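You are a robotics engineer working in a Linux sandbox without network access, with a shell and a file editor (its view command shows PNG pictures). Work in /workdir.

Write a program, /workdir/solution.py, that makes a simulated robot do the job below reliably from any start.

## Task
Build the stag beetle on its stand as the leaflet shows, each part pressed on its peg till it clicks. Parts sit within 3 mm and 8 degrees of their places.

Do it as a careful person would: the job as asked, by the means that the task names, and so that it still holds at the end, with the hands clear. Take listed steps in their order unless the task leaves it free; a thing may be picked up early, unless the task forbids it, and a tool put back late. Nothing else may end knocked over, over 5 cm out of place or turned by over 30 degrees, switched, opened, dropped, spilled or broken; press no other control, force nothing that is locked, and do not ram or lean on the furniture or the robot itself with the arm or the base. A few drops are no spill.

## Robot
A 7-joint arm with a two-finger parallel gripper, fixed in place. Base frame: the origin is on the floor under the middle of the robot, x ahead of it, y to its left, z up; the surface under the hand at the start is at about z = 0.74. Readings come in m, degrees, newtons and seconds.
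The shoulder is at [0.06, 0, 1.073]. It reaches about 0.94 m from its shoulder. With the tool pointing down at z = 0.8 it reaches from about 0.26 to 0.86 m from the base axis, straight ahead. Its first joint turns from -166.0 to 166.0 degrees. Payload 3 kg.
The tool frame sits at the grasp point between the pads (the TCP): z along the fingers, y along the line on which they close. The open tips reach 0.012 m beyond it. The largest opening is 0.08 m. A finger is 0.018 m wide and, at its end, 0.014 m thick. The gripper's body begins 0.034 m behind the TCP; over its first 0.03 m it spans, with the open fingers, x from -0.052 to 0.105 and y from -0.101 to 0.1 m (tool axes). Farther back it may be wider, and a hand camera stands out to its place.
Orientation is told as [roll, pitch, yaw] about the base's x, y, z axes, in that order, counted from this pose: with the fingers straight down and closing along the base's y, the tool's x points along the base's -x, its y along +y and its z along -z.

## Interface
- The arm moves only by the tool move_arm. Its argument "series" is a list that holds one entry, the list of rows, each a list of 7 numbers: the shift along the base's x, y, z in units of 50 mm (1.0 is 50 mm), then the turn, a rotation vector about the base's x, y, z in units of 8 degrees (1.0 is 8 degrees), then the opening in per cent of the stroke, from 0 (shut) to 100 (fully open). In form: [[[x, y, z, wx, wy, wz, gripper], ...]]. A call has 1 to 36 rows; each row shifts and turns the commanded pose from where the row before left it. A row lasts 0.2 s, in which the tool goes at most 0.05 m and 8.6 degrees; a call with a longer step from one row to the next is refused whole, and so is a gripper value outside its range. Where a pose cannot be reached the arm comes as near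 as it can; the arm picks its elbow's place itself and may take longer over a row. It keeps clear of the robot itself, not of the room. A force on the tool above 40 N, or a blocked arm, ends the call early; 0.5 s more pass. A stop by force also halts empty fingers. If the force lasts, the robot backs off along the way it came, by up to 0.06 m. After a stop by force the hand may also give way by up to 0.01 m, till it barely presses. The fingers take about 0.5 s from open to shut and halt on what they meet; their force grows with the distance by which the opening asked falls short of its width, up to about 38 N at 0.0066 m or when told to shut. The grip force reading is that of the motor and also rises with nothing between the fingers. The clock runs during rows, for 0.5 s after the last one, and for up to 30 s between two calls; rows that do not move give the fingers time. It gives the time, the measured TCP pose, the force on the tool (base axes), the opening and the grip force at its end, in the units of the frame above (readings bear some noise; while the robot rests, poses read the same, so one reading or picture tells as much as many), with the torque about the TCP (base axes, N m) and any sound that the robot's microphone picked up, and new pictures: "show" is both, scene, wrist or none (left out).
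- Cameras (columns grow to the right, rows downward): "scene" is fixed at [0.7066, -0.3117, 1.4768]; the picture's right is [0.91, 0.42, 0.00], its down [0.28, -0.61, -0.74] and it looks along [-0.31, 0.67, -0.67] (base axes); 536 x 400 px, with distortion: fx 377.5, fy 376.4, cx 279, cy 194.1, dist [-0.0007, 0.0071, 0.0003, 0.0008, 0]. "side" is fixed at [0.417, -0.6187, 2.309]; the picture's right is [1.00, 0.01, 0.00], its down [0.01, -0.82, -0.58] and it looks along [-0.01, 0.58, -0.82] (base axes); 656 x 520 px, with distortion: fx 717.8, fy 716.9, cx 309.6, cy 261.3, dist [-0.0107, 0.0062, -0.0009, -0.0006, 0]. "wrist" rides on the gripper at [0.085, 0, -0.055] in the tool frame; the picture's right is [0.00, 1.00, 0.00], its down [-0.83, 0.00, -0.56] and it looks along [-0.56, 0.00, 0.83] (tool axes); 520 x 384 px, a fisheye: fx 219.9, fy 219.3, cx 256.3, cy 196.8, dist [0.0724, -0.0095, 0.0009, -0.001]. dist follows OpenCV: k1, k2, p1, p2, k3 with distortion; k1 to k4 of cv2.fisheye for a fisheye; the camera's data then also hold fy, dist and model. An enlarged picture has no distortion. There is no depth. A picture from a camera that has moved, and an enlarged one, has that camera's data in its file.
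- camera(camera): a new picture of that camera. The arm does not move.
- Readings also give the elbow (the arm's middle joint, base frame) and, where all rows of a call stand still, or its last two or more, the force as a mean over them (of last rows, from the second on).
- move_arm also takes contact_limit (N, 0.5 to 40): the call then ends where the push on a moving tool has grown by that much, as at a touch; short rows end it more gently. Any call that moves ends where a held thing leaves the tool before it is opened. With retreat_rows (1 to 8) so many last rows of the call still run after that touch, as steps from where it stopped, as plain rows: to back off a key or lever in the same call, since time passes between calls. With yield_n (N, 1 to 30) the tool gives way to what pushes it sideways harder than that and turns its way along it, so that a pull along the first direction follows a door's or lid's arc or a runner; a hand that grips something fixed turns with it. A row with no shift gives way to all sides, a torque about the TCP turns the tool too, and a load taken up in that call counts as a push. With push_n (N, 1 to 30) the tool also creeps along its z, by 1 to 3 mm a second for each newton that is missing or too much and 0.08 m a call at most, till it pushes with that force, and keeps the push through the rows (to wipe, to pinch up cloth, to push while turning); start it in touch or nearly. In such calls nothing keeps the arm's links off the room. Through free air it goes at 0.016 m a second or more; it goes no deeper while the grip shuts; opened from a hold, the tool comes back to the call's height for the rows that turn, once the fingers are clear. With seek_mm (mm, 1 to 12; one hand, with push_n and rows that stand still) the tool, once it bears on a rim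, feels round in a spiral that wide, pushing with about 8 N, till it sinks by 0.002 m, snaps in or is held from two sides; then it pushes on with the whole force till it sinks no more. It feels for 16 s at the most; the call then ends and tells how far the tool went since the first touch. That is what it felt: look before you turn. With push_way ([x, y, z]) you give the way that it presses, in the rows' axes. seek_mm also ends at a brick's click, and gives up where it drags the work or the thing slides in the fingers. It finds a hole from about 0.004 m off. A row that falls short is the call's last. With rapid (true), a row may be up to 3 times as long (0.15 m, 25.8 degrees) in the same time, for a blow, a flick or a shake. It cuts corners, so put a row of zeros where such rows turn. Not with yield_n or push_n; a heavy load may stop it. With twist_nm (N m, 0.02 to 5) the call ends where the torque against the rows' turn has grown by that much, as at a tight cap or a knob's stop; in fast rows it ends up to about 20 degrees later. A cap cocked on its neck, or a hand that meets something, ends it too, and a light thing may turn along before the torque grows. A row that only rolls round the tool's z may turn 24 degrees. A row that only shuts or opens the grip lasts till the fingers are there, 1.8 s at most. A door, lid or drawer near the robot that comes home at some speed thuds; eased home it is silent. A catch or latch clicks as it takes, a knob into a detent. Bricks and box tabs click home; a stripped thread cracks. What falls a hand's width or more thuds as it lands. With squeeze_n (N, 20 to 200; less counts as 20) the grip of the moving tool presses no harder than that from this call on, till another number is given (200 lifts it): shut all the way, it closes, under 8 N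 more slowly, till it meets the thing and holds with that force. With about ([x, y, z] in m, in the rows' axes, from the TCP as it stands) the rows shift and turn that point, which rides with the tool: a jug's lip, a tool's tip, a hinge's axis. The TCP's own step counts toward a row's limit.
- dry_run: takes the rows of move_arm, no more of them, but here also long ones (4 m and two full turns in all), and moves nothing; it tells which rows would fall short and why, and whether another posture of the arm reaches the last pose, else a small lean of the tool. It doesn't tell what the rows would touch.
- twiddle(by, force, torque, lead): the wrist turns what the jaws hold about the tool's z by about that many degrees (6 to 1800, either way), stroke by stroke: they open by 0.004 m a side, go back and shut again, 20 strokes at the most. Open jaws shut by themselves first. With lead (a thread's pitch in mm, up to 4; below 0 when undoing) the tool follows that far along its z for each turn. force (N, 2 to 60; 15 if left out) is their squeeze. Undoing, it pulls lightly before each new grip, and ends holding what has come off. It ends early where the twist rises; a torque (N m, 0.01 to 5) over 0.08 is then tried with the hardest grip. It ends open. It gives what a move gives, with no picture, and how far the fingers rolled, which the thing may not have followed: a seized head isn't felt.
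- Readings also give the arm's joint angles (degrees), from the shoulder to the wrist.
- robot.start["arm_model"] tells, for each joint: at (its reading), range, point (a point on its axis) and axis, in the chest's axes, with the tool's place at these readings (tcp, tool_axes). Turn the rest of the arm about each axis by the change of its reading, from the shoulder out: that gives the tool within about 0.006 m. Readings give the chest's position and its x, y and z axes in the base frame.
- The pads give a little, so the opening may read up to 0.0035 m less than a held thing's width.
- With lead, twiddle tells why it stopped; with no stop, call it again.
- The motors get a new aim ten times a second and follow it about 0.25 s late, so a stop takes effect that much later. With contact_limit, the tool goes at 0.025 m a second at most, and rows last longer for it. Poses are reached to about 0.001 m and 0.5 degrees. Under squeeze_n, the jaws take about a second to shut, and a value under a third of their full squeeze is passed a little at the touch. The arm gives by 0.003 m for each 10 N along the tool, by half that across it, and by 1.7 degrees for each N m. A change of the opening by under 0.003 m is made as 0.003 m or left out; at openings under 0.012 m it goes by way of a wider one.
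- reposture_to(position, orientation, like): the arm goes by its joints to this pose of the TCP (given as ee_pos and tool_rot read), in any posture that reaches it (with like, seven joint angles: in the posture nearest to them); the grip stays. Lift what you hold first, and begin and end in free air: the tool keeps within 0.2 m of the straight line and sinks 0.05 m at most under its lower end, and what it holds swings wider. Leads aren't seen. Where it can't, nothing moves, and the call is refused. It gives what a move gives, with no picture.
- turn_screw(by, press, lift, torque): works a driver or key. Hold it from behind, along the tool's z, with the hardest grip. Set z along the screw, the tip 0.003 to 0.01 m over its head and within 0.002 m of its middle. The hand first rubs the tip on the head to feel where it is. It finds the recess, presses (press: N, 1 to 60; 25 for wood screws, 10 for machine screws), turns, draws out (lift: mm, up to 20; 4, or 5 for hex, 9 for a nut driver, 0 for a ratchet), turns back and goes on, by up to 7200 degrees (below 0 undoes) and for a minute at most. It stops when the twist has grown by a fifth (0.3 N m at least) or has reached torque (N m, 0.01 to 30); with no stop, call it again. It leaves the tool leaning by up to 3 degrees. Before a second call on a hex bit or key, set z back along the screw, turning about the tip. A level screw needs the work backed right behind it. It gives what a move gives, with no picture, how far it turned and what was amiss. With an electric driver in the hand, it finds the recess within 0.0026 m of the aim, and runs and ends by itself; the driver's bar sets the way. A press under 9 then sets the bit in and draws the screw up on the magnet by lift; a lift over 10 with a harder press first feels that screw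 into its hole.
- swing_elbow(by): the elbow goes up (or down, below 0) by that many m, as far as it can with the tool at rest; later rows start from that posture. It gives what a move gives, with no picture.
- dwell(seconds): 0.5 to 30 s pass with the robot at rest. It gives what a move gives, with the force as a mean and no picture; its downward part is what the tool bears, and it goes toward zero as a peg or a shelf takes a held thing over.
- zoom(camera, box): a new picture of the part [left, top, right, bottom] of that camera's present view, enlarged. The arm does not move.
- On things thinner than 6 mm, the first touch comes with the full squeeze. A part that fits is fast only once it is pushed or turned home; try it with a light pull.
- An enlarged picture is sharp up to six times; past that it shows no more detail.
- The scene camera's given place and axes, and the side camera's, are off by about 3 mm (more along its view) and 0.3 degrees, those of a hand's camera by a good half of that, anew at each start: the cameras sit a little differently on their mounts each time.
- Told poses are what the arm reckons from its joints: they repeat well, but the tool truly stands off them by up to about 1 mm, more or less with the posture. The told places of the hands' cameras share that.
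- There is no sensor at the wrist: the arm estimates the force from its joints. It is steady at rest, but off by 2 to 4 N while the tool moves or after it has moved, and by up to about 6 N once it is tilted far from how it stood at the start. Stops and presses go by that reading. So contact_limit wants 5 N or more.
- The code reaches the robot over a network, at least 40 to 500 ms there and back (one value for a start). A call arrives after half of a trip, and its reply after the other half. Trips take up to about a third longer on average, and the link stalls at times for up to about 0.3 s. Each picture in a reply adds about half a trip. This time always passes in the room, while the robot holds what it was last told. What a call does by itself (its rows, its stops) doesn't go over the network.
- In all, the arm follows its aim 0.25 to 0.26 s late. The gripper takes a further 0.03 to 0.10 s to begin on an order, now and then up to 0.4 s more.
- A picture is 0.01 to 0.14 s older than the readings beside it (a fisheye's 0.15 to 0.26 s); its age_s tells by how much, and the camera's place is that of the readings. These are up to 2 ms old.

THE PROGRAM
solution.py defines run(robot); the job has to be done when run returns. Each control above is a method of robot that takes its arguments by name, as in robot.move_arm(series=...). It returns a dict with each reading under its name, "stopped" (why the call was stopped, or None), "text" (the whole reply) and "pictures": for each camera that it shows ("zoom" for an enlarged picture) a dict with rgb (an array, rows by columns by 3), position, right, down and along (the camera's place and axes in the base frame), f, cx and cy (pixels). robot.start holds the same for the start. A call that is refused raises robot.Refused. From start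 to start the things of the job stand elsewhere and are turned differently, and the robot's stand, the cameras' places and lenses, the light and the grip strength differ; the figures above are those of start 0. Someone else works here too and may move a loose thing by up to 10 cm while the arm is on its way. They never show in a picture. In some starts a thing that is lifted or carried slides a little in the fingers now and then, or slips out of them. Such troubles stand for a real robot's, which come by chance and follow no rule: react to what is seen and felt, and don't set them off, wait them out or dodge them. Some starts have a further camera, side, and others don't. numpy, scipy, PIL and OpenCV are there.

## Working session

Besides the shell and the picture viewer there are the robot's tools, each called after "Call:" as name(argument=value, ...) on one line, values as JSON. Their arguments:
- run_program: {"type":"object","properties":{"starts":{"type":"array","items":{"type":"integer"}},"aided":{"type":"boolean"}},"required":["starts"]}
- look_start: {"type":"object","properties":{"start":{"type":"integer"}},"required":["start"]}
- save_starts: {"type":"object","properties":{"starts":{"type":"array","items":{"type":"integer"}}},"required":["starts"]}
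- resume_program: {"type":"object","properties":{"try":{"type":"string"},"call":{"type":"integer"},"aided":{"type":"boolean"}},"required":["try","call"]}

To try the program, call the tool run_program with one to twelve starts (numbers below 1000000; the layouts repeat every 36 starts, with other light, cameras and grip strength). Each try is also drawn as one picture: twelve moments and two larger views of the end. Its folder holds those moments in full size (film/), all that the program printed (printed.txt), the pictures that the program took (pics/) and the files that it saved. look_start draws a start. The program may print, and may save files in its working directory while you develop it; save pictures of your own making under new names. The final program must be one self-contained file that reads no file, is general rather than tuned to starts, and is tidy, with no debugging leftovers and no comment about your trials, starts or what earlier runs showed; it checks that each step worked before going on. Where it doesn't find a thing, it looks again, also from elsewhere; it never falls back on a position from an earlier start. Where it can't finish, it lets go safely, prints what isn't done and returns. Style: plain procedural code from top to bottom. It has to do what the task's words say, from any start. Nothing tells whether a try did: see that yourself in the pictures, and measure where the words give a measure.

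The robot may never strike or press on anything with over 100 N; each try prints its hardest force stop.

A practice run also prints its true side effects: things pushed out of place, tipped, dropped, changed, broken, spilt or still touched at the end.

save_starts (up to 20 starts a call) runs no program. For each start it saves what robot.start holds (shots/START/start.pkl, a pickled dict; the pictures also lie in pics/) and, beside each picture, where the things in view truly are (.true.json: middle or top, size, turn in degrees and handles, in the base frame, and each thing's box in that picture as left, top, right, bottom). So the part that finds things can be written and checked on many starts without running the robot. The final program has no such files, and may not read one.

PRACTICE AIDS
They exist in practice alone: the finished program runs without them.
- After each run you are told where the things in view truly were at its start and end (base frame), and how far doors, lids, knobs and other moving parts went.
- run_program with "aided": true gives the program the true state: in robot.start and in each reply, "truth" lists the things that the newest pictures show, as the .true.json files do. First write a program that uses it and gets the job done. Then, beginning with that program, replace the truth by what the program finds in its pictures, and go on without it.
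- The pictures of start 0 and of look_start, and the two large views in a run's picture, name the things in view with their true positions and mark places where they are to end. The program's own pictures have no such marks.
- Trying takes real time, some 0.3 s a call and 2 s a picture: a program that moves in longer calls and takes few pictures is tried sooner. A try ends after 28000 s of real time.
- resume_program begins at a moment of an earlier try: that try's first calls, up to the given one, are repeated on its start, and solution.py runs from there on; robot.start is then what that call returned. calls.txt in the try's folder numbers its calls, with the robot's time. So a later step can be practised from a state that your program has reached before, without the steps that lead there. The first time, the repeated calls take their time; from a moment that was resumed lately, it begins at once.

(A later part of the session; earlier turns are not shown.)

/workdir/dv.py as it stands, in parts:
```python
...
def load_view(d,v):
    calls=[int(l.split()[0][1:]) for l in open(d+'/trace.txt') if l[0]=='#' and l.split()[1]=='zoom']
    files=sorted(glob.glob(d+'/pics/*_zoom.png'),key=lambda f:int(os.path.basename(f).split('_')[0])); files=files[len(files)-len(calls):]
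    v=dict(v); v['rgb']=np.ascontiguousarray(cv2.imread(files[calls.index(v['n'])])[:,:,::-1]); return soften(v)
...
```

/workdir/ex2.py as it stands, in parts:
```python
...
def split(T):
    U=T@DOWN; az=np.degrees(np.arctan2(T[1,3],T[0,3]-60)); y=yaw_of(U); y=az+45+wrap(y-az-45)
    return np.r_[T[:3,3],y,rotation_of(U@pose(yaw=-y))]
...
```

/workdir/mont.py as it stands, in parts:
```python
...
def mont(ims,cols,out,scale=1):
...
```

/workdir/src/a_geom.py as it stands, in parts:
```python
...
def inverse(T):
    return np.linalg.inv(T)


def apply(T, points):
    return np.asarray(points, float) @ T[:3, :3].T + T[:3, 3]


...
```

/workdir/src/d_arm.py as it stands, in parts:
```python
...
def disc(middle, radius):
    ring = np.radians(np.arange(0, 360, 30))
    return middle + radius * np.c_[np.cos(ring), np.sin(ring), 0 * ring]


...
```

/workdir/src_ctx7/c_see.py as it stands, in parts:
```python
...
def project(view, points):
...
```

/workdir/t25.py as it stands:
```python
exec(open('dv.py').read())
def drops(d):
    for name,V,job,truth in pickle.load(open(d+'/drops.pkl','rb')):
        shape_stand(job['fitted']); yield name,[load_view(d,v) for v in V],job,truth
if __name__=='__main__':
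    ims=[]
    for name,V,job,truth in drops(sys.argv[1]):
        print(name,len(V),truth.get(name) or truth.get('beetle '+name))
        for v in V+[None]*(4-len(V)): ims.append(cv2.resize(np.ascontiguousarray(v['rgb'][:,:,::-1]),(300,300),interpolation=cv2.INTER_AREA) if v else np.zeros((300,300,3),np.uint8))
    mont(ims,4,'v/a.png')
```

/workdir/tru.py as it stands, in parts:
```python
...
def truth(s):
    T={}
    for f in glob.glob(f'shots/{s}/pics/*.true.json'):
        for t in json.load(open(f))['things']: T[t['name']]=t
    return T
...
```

```bash
cd /workdir && cat src/e_find.py | sed -n '1,100p'; sed -n '/^def settle/,$p' src/e_find.py
```

```text
# ---------------------------------------------------------------- recognising parts

# The darkness of the words STAG BEETLE, in cells 1 mm wide and 2 mm high.
LETTERING = ["26353447351482115433411265461472332732332562447100273230",
             "26762149113568149113311176472482401934100560038000193400",
             "34363148225117526435611175373472242832411561047224273240"]


def tones(rgb, white):
    r, g, b = np.moveaxis(np.log(rgb / white + 0.08), -1, 0)
    return np.stack([r - g, g - b, (r + g + b) / 3], -1)


def expose(view, cast):
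    """Notes the colour that the mat has in this picture, going by the mat and the wood in it."""
    rgb = cv2.resize(view["rgb"], None, fx=0.2, fy=0.2, interpolation=cv2.INTER_AREA).reshape(-1, 3)
    view["white"] = cast * np.percentile(rgb.mean(1), 80)
    for _ in range(2):
        t = tones(rgb, view["white"])
        level = np.r_[t[(abs(t[:, :2]) < 0.045).all(1), 2] - 0.08,
                      t[(abs(t[:, :2] - PAINTS["wood"][:2]) < 0.07).all(1), 2] + 0.28]
        if len(level) > 100:
            view["white"] = view["white"] * np.exp(np.percentile(level, 60))


def likeness(t, colour):
    hue_a, hue_b, light, tolerance = PAINTS[colour]
    hue = ((t[..., 0] - hue_a) ** 2 + (t[..., 1] - hue_b) ** 2) / tolerance ** 2
    alike = np.exp(-0.5 * hue - 0.5 * (np.maximum(abs(t[..., 2] - light) - 0.2, 0) / 0.25) ** 2)
    glare = 0.8 * (t[..., 2] > 0.17) if colour == "label" else 0
    return np.maximum(alike, glare)


def middle_of(name):
    return (SURFACES[name].max(0) + SURFACES[name].min(0)) / 2


def radius_of(name):
    return np.linalg.norm(SURFACES[name] - middle_of(name), axis=1).max()


def painted_points(view, name, T, others=()):
    """For each colour of the shape, pixels well inside its visible patches."""
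    pixels = project(view, apply(T, SURFACES[name]))
    low, high = pixels.min(0).clip(0, 2000), pixels.max(0).clip(1, 2000)
    step = max(np.sqrt(np.prod(high - low)) / 90, 0.5)
    grid = plane_grid(np.arange(low[0], high[0] + step, step), np.arange(low[1], high[1] + step, step))[..., :2]
    depth, colours = first_hit(view, grid.reshape(-1, 2), [(name, T)])
    colours[first_hit(view, grid.reshape(-1, 2), others)[0] < depth] = ""
    patches = {}
    for colour in sorted(set(colours) & set(PAINTS)):
        patch = (colours.reshape(grid.shape[:2]) == colour) & in_picture(view, grid)
        inside = grid[cv2.erode(patch.astype(np.uint8), np.ones((3, 3)), borderValue=0) > 0]
        if len(inside) > 3:
            patches[colour] = inside
    return patches


def edge_share(view, name, T, others=()):
    """The share of the outline that lies on edges, and the length of outline in view, in mm."""
    scale = view["f"] / np.linalg.norm(apply(T, middle_of(name)) - view["pose"][:3, 3])
    slack = max(0.55 * scale, 1.0)
    points, _, edges, weight = nearest_edges(view, name, T, others, np.ceil(2 * slack))
    miss = np.linalg.norm(project(view, apply(T, points)) - edges, axis=1)
    return np.exp(-0.5 * (miss[weight > 0] / slack) ** 2).sum() / max(len(miss), 1), 3 * len(miss) / scale


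def agreement(view, name, T, others=()):
    """How well the picture shows the shape at this pose, from 0 to 1."""
    paint = [likeness(tones(sample(view["rgb"], pixels[None, ::len(pixels) // 500 + 1]), view["white"]), colour).mean()
             for colour, pixels in painted_points(view, name, T, others).items()]
    if not paint:
        return 0.0
    return edge_share(view, name, T, others)[0] * np.sqrt(np.mean(np.minimum(np.array(paint) / 0.6, 1)))


def settle(views, name, T, others=(), reach=7.0):
    """Fits a shape's place on the table and its turn about the upright, from a pose up to the reach off."""
    middle = pose(*apply(T, middle_of(name)))

    def moved(x):
        return middle @ pose(x[0], x[1], 0, x[2]) @ inverse(middle) @ T

    spread = (reach, reach, reach * 40 / radius_of(name))
    return moved(align(lambda x: [(v, name, moved(x), [*others, *v["fingers"]]) for v in views],
                       spread, (4, 3, 2), spread))


def template(name):
    """The top view as marks: (channel, weight, x, y), where a channel is a colour or an edge's direction."""
    middle = middle_of(name)
    view = {"pose": pose(*middle + (0, 0, 1000)) @ DOWN, "f": 2000.0, "cx": 300, "cy": 300,
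            "rgb": np.zeros((600, 600, 3))}
    points, normals, _ = outline(view, name, np.eye(4))
    picked = np.linspace(0, len(points) - 1, 44).astype(int)
    marks = [(np.degrees(np.arctan2(ny, -nx)), 0.5 / 44, *(p - middle)[:2])
             for p, (nx, ny) in zip(points[picked], normals[picked])]
    patches = painted_points(view, name, np.eye(4))
def settle(views, name, T, others=(), reach=7.0):
    """Fits a shape's place on the table and its turn about the upright, from a pose up to the reach off."""
    middle = pose(*apply(T, middle_of(name)))

    def moved(x):
        return middle @ pose(x[0], x[1], 0, x[2]) @ inverse(middle) @ T

    spread = (reach, reach, reach * 40 / radius_of(name))
    return moved(align(lambda x: [(v, name, moved(x), [*others, *v["fingers"]]) for v in views],
                       spread, (4, 3, 2), spread))


def template(name):
    """The top view as marks: (channel, weight, x, y), where a channel is a colour or an edge's direction."""
    middle = middle_of(name)
    view = {"pose": pose(*middle + (0, 0, 1000)) @ DOWN, "f": 2000.0, "cx": 300, "cy": 300,
            "rgb": np.zeros((600, 600, 3))}
    points, normals, _ = outline(view, name, np.eye(4))
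    picked = np.linspace(0, len(points) - 1, 44).astype(int)
    marks = [(np.degrees(np.arctan2(ny, -nx)), 0.5 / 44, *(p - middle)[:2])
             for p, (nx, ny) in zip(points[picked], normals[picked])]
    patches = painted_points(view, name, np.eye(4))
    for colour, pixels in patches.items():
        n = int(np.clip(np.sqrt(len(pixels)) / 2, 6, 18))
        picked = np.random.default_rng(0).choice(len(pixels), n)
        marks += [(colour, 0.5 / len(patches) / n, (300 - u) / 2, (v - 300) / 2) for u, v in pixels[picked]]
    return marks


def channels(view, points):
    """Maps of each colour's likeness and each edge direction, at every second point of a 1 mm grid."""
    rgb, seen = top_view(view, points)
    seen &= ~np.isfinite(first_hit(view, project(view, points[::4, ::4]).reshape(-1, 2), view["fingers"])[0]).reshape(
        points[::4, ::4].shape[:2]).repeat(4, 0).repeat(4, 1)[:len(seen), :seen.shape[1]]
    t = tones(cv2.GaussianBlur(rgb, (0, 0), 0.7), view["white"]).astype(np.float32)
    maps = {colour: cv2.dilate(likeness(t, colour) * seen, np.ones((3, 3))) for colour in PAINTS}
    gx, gy = (cv2.Sobel(t * np.float32([1.5, 1.5, 1]), -1, *d) / 8 for d in ((1, 0), (0, 1)))
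    xx, yy, xy = (gx * gx).sum(-1), (gy * gy).sum(-1), (gx * gy).sum(-1)
    strength, direction = np.clip(np.sqrt(xx + yy) / 0.08 - 0.2, 0, 1) * seen, np.arctan2(2 * xy, xx - yy)
    for k in range(12):
        fits = np.exp(6 * (np.cos(direction - np.radians(30 * k)) - 1))
        maps[k] = cv2.dilate((strength * fits).astype(np.float32), np.ones((4, 4)))
    return {key: np.pad((image[::2, ::2] * 255).astype(np.uint16), 90) for key, image in maps.items()}


def candidates(view, mat, templates):
    """For each name, the few (score, pose) at which its top view fits the picture best."""
    height, width = view["rgb"].shape[:2]
    ground = ground_behind(view, np.array([(0, 0), (width, 0), (0, height), (width, height)]), mat)
    low, high = np.maximum(ground.min(0), (-680, -230)), np.minimum(ground.max(0), (680, 280))
    found, maps = {name: [] for name in templates}, {}
    if (high - low < 20).any():
        return found
    for name, marks in templates.items():
        level = {"stand": 37, "name plate": 12}.get(name, 18 if name in MIDDLE_PARTS else 7)
        grid = plane_grid(np.arange(low[0], high[0]), np.arange(low[1], high[1]), level)
        if level not in maps:
            maps[level] = channels(view, apply(mat, grid))
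        grid = grid[::2, ::2]
        rows, columns = grid.shape[:2]
        peaks = []
        for yaw in range(0, 360, 5 if radius_of(name) > 45 else 8):
            total = np.zeros((rows, columns), np.uint16)
            spots = 90 + np.round(apply(pose(yaw=yaw), [(*m[2:], 0) for m in marks]) / 2).astype(int)
            for (key, weight, _, _), (u, v, _) in zip(marks, spots):
                key = key if key in PAINTS else round((key + yaw) / 15) % 12
                total += maps[level][key][v:v + rows, u:u + columns] * round(weight * 220)
            for _ in range(2):
                _, score, _, (u, v) = cv2.minMaxLoc(total)
                peaks.append((score / 255 / 220, *grid[v, u, :2], yaw))
                cv2.circle(total, (u, v), 10, 0, -1)
        kept = []
        for peak in sorted(peaks, reverse=True):
            if len(kept) < 4 and all(np.hypot(*np.subtract(peak, k)[1:3]) > 15 or abs(wrap(peak[3] - k[3])) > 25
                                     for k in kept):
                kept.append(peak)
        found[name] = [(score, mat @ pose(x, y, 0, yaw) @ pose(*-middle_of(name)[:2])) for score, x, y, yaw in kept]
    return found


def lettering_match(view, T):
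    """How well the name plate's words read the right way up at this pose, from -1 to 1."""
    label = top_view(view, apply(T, plane_grid(np.arange(-30, 30, 0.25), np.arange(5, -5, -0.25), 15)))[0]
    words = np.array([[int(c) for c in row] for row in LETTERING], np.float32).repeat(8, 0).repeat(4, 1)
    return cv2.matchTemplate(cv2.GaussianBlur(-label.sum(-1), (0, 0), 1.5), words, cv2.TM_CCOEFF_NORMED).max()


def readable(view, name, T):
    """The pose, turned about if that makes the name plate's words read the right way up."""
    return max(T, T @ pose(yaw=180), key=lambda U: lettering_match(view, U)) if name == "name plate" else T


def overlap(name, T, other, U):
    """Whether two things would lie in the same place."""
    if np.linalg.norm(apply(T, middle_of(name)) - apply(U, middle_of(other))) > radius_of(name) + radius_of(other):
        return False
    a, b = ({*map(tuple, apply(V, SURFACES[n])[:, :2] // 3)} for n, V in ((name, T), (other, U)))
    return len(a & b) > 0.4 * min(len(a), len(b))


def recognise(views, mat, names, known):
    """The poses of those named things that the pictures show, apart from where the known things lie."""
    rough, templates = {name: [] for name in names}, {name: template(name) for name in names}
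    for view in views:
        for name, found in candidates(view, mat, templates).items():
            rough[name] += [(score, T, view) for score, T in found]
    rated = []
    for name in names:
        free = [c for c in rough[name] if not any(overlap(name, c[1], *thing) for thing in known.items())]
        for _, T, view in sorted(free, key=lambda c: -c[0])[:8]:
            T = readable(view, name, settle([view], name, T))
            rated.append((agreement(view, name, T, view["fingers"]), name, T))
    poses = {}
    for score, name, T in sorted(rated, key=lambda r: -r[0]):
        if score > 0.45 and name not in poses and not any(overlap(name, T, *thing) for thing in poses.items()):
            poses[name] = T
    return poses
```

```bash
cd /workdir && cat > t32.py <<'EOF'
# t32.py rundir index... : crops around the true place in the views of a logged seek
exec(open('t25.py').read().split("if __name__")[0])
ims=[]
for a in sys.argv[1:]:
    d,k=a.split(':'); d='runs/'+d; name,V,job,truth=pickle.load(open(d+'/drops.pkl','rb'))[int(k)]; V=[load_view(d,v) for v in V]
    tr=truth.get(name) or truth.get('beetle '+name); print(a,name,tr,len(V),apply(inverse(job['mat']),tr[:3]).round())
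    for v in (V+[None]*4)[:4]:
        if v is None: ims.append(np.zeros((260,260,3),np.uint8)); continue
        px=project(v,disc(np.array(tr[:3],float),75)); c=(px.max(0)+px.min(0))/2; kk=130/(max(np.ptp(px,axis=0))/2)
        ims.append(cv2.warpAffine(np.ascontiguousarray(v['rgb'][:,:,::-1]),np.array([[kk,0,130-kk*c[0]],[0,kk,130-kk*c[1]]]),(260,260),flags=cv2.INTER_CUBIC))
mont(ims,4,'v/a.png')
EOF
python3 t32.py 040_start77:-3 040_start77:-1 040_start78:-1 040_start79:5 040_start78:6
```

```text
040_start77:-3 left jaw (345, 505, 745, -164, 171) 4 [-132.   -0.    6.]
040_start77:-1 left jaw (345, 505, 745, -164, 171) 4 [-132.   -0.    6.]
040_start78:-1 left front leg (455, 401, 755, -104, 121) 4 [-82.   3.  15.]
040_start79:5 left jaw (719, 408, 746, -104, 0) 4 [-272.  222.    7.]
040_start78:6 left jaw (372, 750, 746, -59, 0) 4 [-388.  191.    6.]
```

View /workdir/v/a.png

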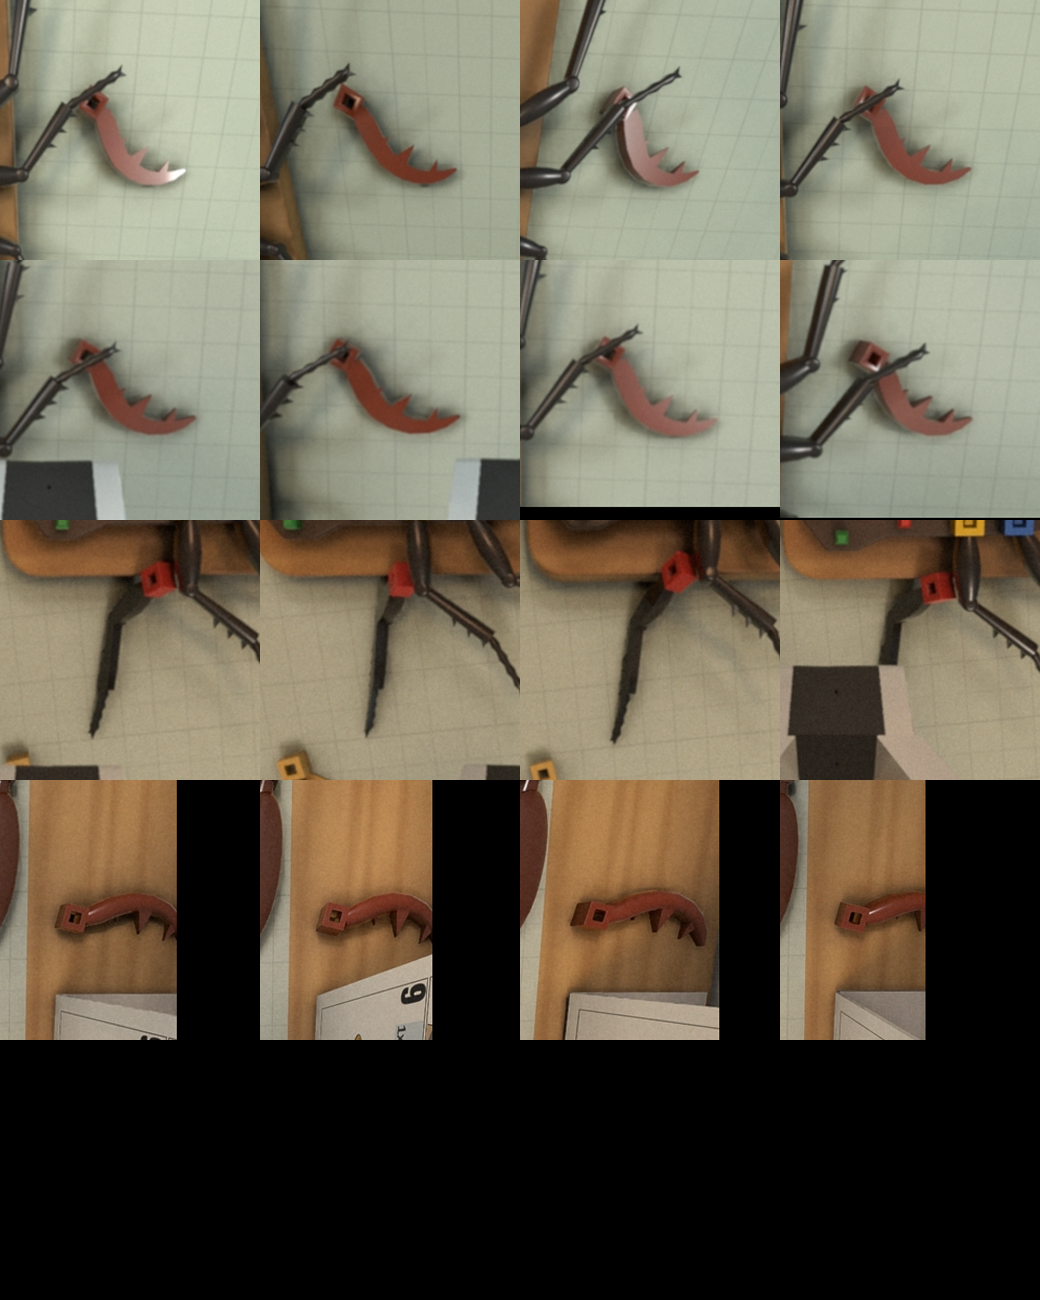

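```bash
cd /workdir && sed -n 1,94p src/c_see.py | grep -v '^$' | sed -n '1,200p' | grep -n -A14 -E 'def view_of|PAINTS =' | cut -c1-140; ls runs/040_start79/pics | head -5; cat runs/040_start79/pics/$(ls runs/040_start79/pics | grep zoom.json | head -1)| head -c 700
```

```text
2:def view_of(picture):
3-    """A picture with its camera's told pose, and a softened copy in which edges are sought."""
4-    view = dict(picture)
5-    u, _, v = np.linalg.svd(np.array([picture["right"], picture["down"], picture["along"]]).T)
6-    view["pose"] = pose(*np.array(picture["position"]) * 1000)
7-    view["pose"][:3, :3] = u @ v
8-    view["soft"] = np.sqrt(cv2.GaussianBlur(picture["rgb"].astype(np.float32), (0, 0), 0.8) + 25)
9-    return view
10-def project(view, points):
11-    q = apply(inverse(view["pose"]), points)
12-    if view.get("model") == "fisheye":
13-        r = np.hypot(q[..., 0], q[..., 1]) + 1e-9
14-        a = np.arctan2(r, q[..., 2])
15-        scale = a * np.polyval(list(view["dist"])[3::-1] + [1], a * a) / r
16-    else:
--
69:PAINTS = {"black": (0.09, 0.01, -1.0, 0.1), "brown": (0.19, 0.05, -0.75, 0.07), "rust": (0.42, 0.11, -0.85, 0.11),
70-          "wood": (0.26, 0.3, -0.3, 0.07), "amber": (0.25, 0.48, -0.22, 0.1), "yellow": (0.17, 0.56, -0.1, 0.14),
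71-          "red": (0.78, 0.04, -0.55, 0.2), "blue": (-0.22, -0.43, -0.45, 0.17), "green": (-0.43, 0.4, -0.65, 0.18),
72-          "white": (0.08, 0.02, -0.1, 0.1), "label": (0.15, 0.5, -0.1, 0.16)}
000_scene.json
000_scene.png
000_side.json
000_side.png
000_wrist.json
{"position": [0.477, -0.3317, 1.1338], "right": [-1.0, 0.0007, 0.0034], "down": [0.0011, 0.9895, 0.1439], "along": [-0.0032, 0.1439, -0.9895], "f": 347.0, "cx": 325.5, "cy": 390.9, "age_s": 0.202}
```

```bash
cd /workdir && wc -l src/*_*.py && cat src/a_geom.py src/c_see.py
```

```text
    70 src/a_geom.py
   181 src/b_shapes.py
   223 src/c_see.py
   289 src/d_arm.py
   195 src/e_find.py
   178 src/f_survey.py
   146 src/f_x_fallen.py
   282 src/g_plan.py
   546 src/h_build.py
  2110 total
"""Builds the stag beetle on its stand. Lengths are in mm, angles in degrees, poses are 4x4 matrices."""
from contextlib import suppress
from itertools import product

import cv2
import numpy as np
from scipy import ndimage
from scipy.interpolate import CubicSpline
from scipy.spatial import ConvexHull, KDTree
from scipy.spatial.transform import Rotation
from scipy.stats import theilslopes


# ---------------------------------------------------------------- poses

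def pose(x=0.0, y=0.0, z=0.0, yaw=0.0):
    c, s = np.cos(np.radians(yaw)), np.sin(np.radians(yaw))
    return np.array([[c, -s, 0, x], [s, c, 0, y], [0, 0, 1, z], [0, 0, 0, 1.0]])


def twist(shift=(0, 0, 0), turn=(0, 0, 0)):
    T = pose(*shift)
    T[:3, :3] = cv2.Rodrigues(np.radians(np.asarray(turn, float)))[0]
    return T


def inverse(T):
    return np.linalg.inv(T)


def apply(T, points):
    return np.asarray(points, float) @ T[:3, :3].T + T[:3, 3]


def rotation_of(T):
    return Rotation.from_matrix(T[:3, :3]).as_rotvec(degrees=True)


def yaw_of(T):
    return np.degrees(np.arctan2(T[1, 0] - T[0, 1], T[0, 0] + T[1, 1]))


def tilt_of(T):
    return np.degrees(np.arccos(np.clip(T[2, 2], -1, 1)))


def raised(T, dz):
    return pose(0, 0, dz) @ T


def backed(T, distance):
    """A tool pose drawn back as steeply as it can be with the pads staying in their planes."""
    up = (0, 0, 1) - T[2, 1] * T[:3, 1]
    return pose(*distance * up / np.linalg.norm(up)) @ T


def wrap(angle):
    return (angle + 180) % 360 - 180


DOWN = np.diag([-1.0, 1.0, -1.0, 1.0])


def hand_pose(x, y, z, yaw, lean=0.0, roll=0.0):
    """Fingers down, the camera behind them as seen along yaw; lean tips the wrist ahead."""
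    return pose(x, y, z, yaw) @ twist(turn=(roll, 0, 0)) @ twist(turn=(0, lean, 0)) @ DOWN


def fingers_down(T):
    return hand_pose(*T[:3, 3], yaw_of(T @ DOWN))


# ---------------------------------------------------------------- cameras

def view_of(picture):
    """A picture with its camera's told pose, and a softened copy in which edges are sought."""
    view = dict(picture)
    u, _, v = np.linalg.svd(np.array([picture["right"], picture["down"], picture["along"]]).T)
    view["pose"] = pose(*np.array(picture["position"]) * 1000)
    view["pose"][:3, :3] = u @ v
    view["soft"] = np.sqrt(cv2.GaussianBlur(picture["rgb"].astype(np.float32), (0, 0), 0.8) + 25)
    return view


def project(view, points):
    q = apply(inverse(view["pose"]), points)
    if view.get("model") == "fisheye":
        r = np.hypot(q[..., 0], q[..., 1]) + 1e-9
        a = np.arctan2(r, q[..., 2])
        scale = a * np.polyval(list(view["dist"])[3::-1] + [1], a * a) / r
    else:
        scale = 1 / np.maximum(q[..., 2], 1)
    return q[..., :2] * (scale * view["f"])[..., None] + (view["cx"], view["cy"])


def rays(view, pixels):
    way = np.c_[(pixels - (view["cx"], view["cy"])) / view["f"], np.ones(len(pixels))]
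    return way / np.linalg.norm(way, axis=1, keepdims=True) @ view["pose"][:3, :3].T


def ground_behind(view, pixels, mat):
    """The places (x, y) in the mat's plane and frame that lie behind the pixels."""
    way, eye = rays(view, pixels), view["pose"][:3, 3]
    return apply(inverse(mat), eye + way * ((mat[2, 3] - eye[2]) / np.minimum(way[:, 2], -0.3))[:, None])[:, :2]


def in_picture(view, pixels, border=0):
    return ((pixels >= border) & (pixels < np.array(view["rgb"].shape[1::-1]) - 1 - border)).all(-1)


def sample(image, pixels):
    pixels = pixels.astype(np.float32)
    return cv2.remap(image, pixels[..., 0], pixels[..., 1], cv2.INTER_LINEAR, borderMode=cv2.BORDER_REPLICATE)


def plane_grid(xs, ys, z=0.0):
    x, y = np.meshgrid(xs, ys)
    return np.stack([x, y, np.full(x.shape, z)], -1)


def top_view(view, points):
    """The picture's colours at a grid of points, and where the picture covers them."""
    pixels = project(view, points)
    return sample(view["rgb"], pixels).astype(np.float32), in_picture(view, pixels)


def find_mat(pictures):
    """The pose of the pale mat with wood around it: x along the table, y towards the wall."""
    x, y = np.meshgrid(np.arange(-480, 481, 6), np.arange(-186, 241, 6))
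    inner = (abs(x) < 420) & (abs(y) < 150)
    rim = inner & ((abs(x) > 390) | (abs(y) > 120))
    strips = ((abs(x) > 436) & (abs(x) < 452) & (abs(y) < 160)) | ((y < -164) & (y > -178))
    back = (y > 166) & ((abs(x) > 240) | (y < 178))
    pattern = (strips / strips.sum() + back / back.sum() - rim / rim.sum() - inner / inner.sum()).astype(np.float32)
    views = [view_of(pictures[name]) for name in ("scene", "wrist")]
    grid = plane_grid(np.arange(-1000, 1000, 6), np.arange(100, 1050, 6))
    best = (-np.inf, None)
    for yaw in range(-200, 21, 2):
        frame = pose(0, 0, TABLE, yaw)
        points, total = apply(frame, grid), 0
        for view in views:
            rgb, seen = top_view(view, points)
            way = points - view["pose"][:3, 3]
            seen &= way @ view["pose"][:3, 2] > 0.35 * np.linalg.norm(way, axis=-1)
            if seen.any():
                warm = np.log((rgb[..., 0] + 10) / (rgb[..., 2] + 10))
                wood = np.clip((warm - np.percentile(warm[seen], 25)) / 0.5, 0, 1)
                total = total + cv2.matchTemplate(np.where(seen, wood - 0.3, 0).astype(np.float32), pattern,
                                                  cv2.TM_CCORR)
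        if np.ndim(total):
            _, score, _, (u, v) = cv2.minMaxLoc(total)
            if score > best[0]:
                best = (score, frame @ pose(*grid[v, u] + (480, 186, 0)))
    return best[1]


# ---------------------------------------------------------------- fitting shapes to pictures
# A scene is a list of (shape name, pose).

# Log of red over green, log of green over blue and log brightness, against the mat; then the hue's tolerance.
PAINTS = {"black": (0.09, 0.01, -1.0, 0.1), "brown": (0.19, 0.05, -0.75, 0.07), "rust": (0.42, 0.11, -0.85, 0.11),
          "wood": (0.26, 0.3, -0.3, 0.07), "amber": (0.25, 0.48, -0.22, 0.1), "yellow": (0.17, 0.56, -0.1, 0.14),
          "red": (0.78, 0.04, -0.55, 0.2), "blue": (-0.22, -0.43, -0.45, 0.17), "green": (-0.43, 0.4, -0.65, 0.18),
          "white": (0.08, 0.02, -0.1, 0.1), "label": (0.15, 0.5, -0.1, 0.16)}
ROUND_WEIGHT = 0.15
BRIGHTNESS = {"": -0.15, **{colour: paint[2] for colour, paint in PAINTS.items()}}


def first_hit(view, pixels, scene):
    """The distance to the nearest solid behind each pixel, and that solid's colour."""
    depth, colours = np.full(len(pixels), np.inf), np.full(len(pixels), "", "U6")
    ways = rays(view, pixels)
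    for name, T in scene:
        eye, way = apply(inverse(T), view["pose"][:3, 3]), ways @ T[:3, :3]
        for s in SHAPES[name]:
            off = s["middle"] - eye
            near = np.flatnonzero(off @ off - (way @ off) ** 2 < s["radius"] ** 2)
            if len(near):
                slope = way[near] @ s["planes"][:, :3].T + 1e-12
                reach = -(s["planes"][:, :3] @ eye + s["planes"][:, 3]) / slope
                enter = np.where(slope < 0, reach, 0).max(1)
                hit = (enter < np.where(slope > 0, reach, np.inf).min(1)) & (enter < depth[near])
                depth[near[hit]], colours[near[hit]] = enter[hit], s["colour"]
    return depth, colours


def outline(view, name, T, others=(), step=3.0):
    """Points of the shape where the picture should show an edge, their normals, and their kinds.

    A kind is whether the picture gets brighter along the normal, and whether the edge is of a block or a peg.
    """
    points, normals, colours, square = [], [], [], []
    for s in SHAPES[name]:
        pixels = project(view, apply(T, s["corners"]))
        if (pixels.max(0) < 0).any() or (pixels.min(0) > view["rgb"].shape[1::-1]).any():
            continue
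        a = cv2.convexHull(pixels.astype(np.float32), returnPoints=False)[:, 0]
        b = np.roll(a, -1)
        side = pixels[b] - pixels[a]
        length = np.linalg.norm(side, axis=1) + 1e-9
        ends = np.cumsum(length)
        along = np.arange(step / 2, min(ends[-1], 6000), step)
        k = np.searchsorted(ends, along)
        share = (1 - (ends[k] - along) / length[k])[:, None]
        points += list(s["corners"][a[k]] * (1 - share) + s["corners"][b[k]] * share)
        normals += list(side[k, ::-1] * (1, -1) / length[k, None])
        colours += [s["colour"]] * len(k)
        square += [s["square"]] * len(k)
    points, normals, colours = np.reshape(points, (-1, 3)), np.reshape(normals, (-1, 2)), np.array(colours, "U6")
    placed = apply(T, points)
    pixels, distance = project(view, placed), np.linalg.norm(placed - view["pose"][:3, 3], axis=1)
    depth, beyond = first_hit(view, pixels + normals * (0.4 * view["f"] / distance)[:, None], [(name, T), *others])
    keep = (depth > distance - 1.5) & (beyond != colours) & (colours != "wood") & in_picture(view, pixels, 4)
    rise = np.array([BRIGHTNESS.get(b, np.nan) - BRIGHTNESS.get(a, np.nan) for a, b in zip(colours, beyond)])
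    return points[keep], normals[keep], np.c_[1 * (rise > 0.42) - (rise < -0.42), square][keep]


def edge_strength(view, pixels, normals, kinds, offsets):
    """The colour step across each outline point's normal, at offsets half a pixel apart."""
    if not len(pixels):
        return np.zeros((0, len(offsets)))
    offsets = np.r_[offsets[0] - 0.5, offsets, offsets[-1] + 0.5]
    line = pixels[:, None] + normals[:, None] * offsets[None, :, None]
    aside = (normals[:, ::-1] * (1.5, -1.5))[:, None]
    profile = (sample(view["soft"], line) + sample(view["soft"], line + aside) + sample(view["soft"], line - aside)) / 3
    step = profile[:, 2:] - profile[:, :-2]
    return np.linalg.norm(step, axis=2) * (step.sum(2) * kinds[:, :1] >= 0)


def nearest_edges(view, name, T, others, radius):
    """Outline points, their normals, the pixels of the edges near them, and their weights (0 with no edge)."""
    points, normals, kinds = outline(view, name, T, others)
    pixels = project(view, apply(T, points))
    offsets = np.arange(-radius - 0.5, radius + 0.6, 0.5)
    strength = edge_strength(view, pixels, normals, kinds, offsets)
    k = np.clip((strength * np.exp(-0.8 * (offsets / radius) ** 2)).argmax(1), 1, len(offsets) - 2)
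    rows = np.arange(len(k))
    for _ in range(2):
        k = np.clip(k + np.argmax([strength[rows, k + d] for d in (-1, 0, 1)], axis=0) - 1, 1, len(offsets) - 2)
    before, peak, after = (strength[rows, k + d] for d in (-1, 0, 1))
    offset = offsets[k] + 0.5 * np.clip(0.5 * (before - after) / np.minimum(before - 2 * peak + after, -1e-6), -1, 1)
    found = (peak >= np.maximum(before, after)) & (peak > 0.25)
    return points, normals, pixels + normals * offset[:, None], found * np.where(kinds[:, 1], 1, ROUND_WEIGHT)


def rough_alignment(setup, spread):
    """Tries many values of the unknowns, each up to its spread from zero, for the most outline on edges."""
    x = np.zeros(len(spread))
    outlines = [outline(*item, 5.0) for item in setup(x)]

    def offsets(x):
        return np.concatenate([(project(view, apply(T, points)) * normals).sum(1)
                               for (view, _, T, _), (points, normals, _) in zip(setup(x), outlines)])

    slopes = np.stack([(offsets(d) - offsets(x)) / 1e-3 for d in 1e-3 * np.eye(len(x))], 1)
    if not len(slopes):
        return x
    reach = int(np.clip(np.percentile(abs(slopes) @ spread, 90), 3, 70))
    strength = np.vstack([edge_strength(view, project(view, apply(T, points)), normals, kinds,
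                                        np.arange(-reach, reach + 0.1, 0.5))
                          for (view, _, T, _), (points, normals, kinds) in zip(setup(x), outlines)])
    chance, weight = np.random.default_rng(0), 1 + 2 * np.vstack([kinds[:, 1:] for _, _, kinds in outlines])
    for scale in (1, 0.4, 0.15):
        votes = ndimage.gaussian_filter1d(weight * strength / (strength + 2), 0.16 * reach * scale)
        tries = x + chance.uniform(-scale, scale, (1500, len(x))) * spread
        k = np.clip(2 * (tries @ slopes.T + reach) + 0.5, 0, 4 * reach).astype(int)
        x = tries[votes[np.arange(len(votes)), k].sum(1).argmax()]
    return x


def align(setup, spread, radii, search=None):
    """Finds the unknowns, each about its spread from zero, that put the outlines on the edges.

    setup(unknowns) gives a list of (view, shape name, pose, other things in the scene).
    """
    spread = np.asarray(spread, float)
    x = rough_alignment(setup, np.asarray(search, float)) if search else np.zeros(len(spread))
    for radius in radii:
        matches = [nearest_edges(*item, radius) for item in setup(x)]

        def misses(x):
            return np.concatenate([((project(view, apply(T, points)) - edges) * normals).sum(1)
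                                   for (view, _, T, _), (points, normals, edges, _) in zip(setup(x), matches)])

        miss, trust = misses(x), np.concatenate([match[3] for match in matches])
        slopes = np.stack([(misses(x + d) - miss) / 1e-3 for d in 1e-3 * np.eye(len(x))], 1)
        step = np.zeros(len(x))
        for softness in (0.6, 0.4, 0.3, 0.3):
            weight = trust / (1 + ((miss + slopes @ step) / (softness * radius)) ** 2) ** 2 / radius ** 2
            step = -np.linalg.solve(slopes.T @ (slopes * weight[:, None]) + np.diag(spread ** -2),
                                    slopes.T @ (weight * miss) + x / spread ** 2)
        x = x + step
    return x
```

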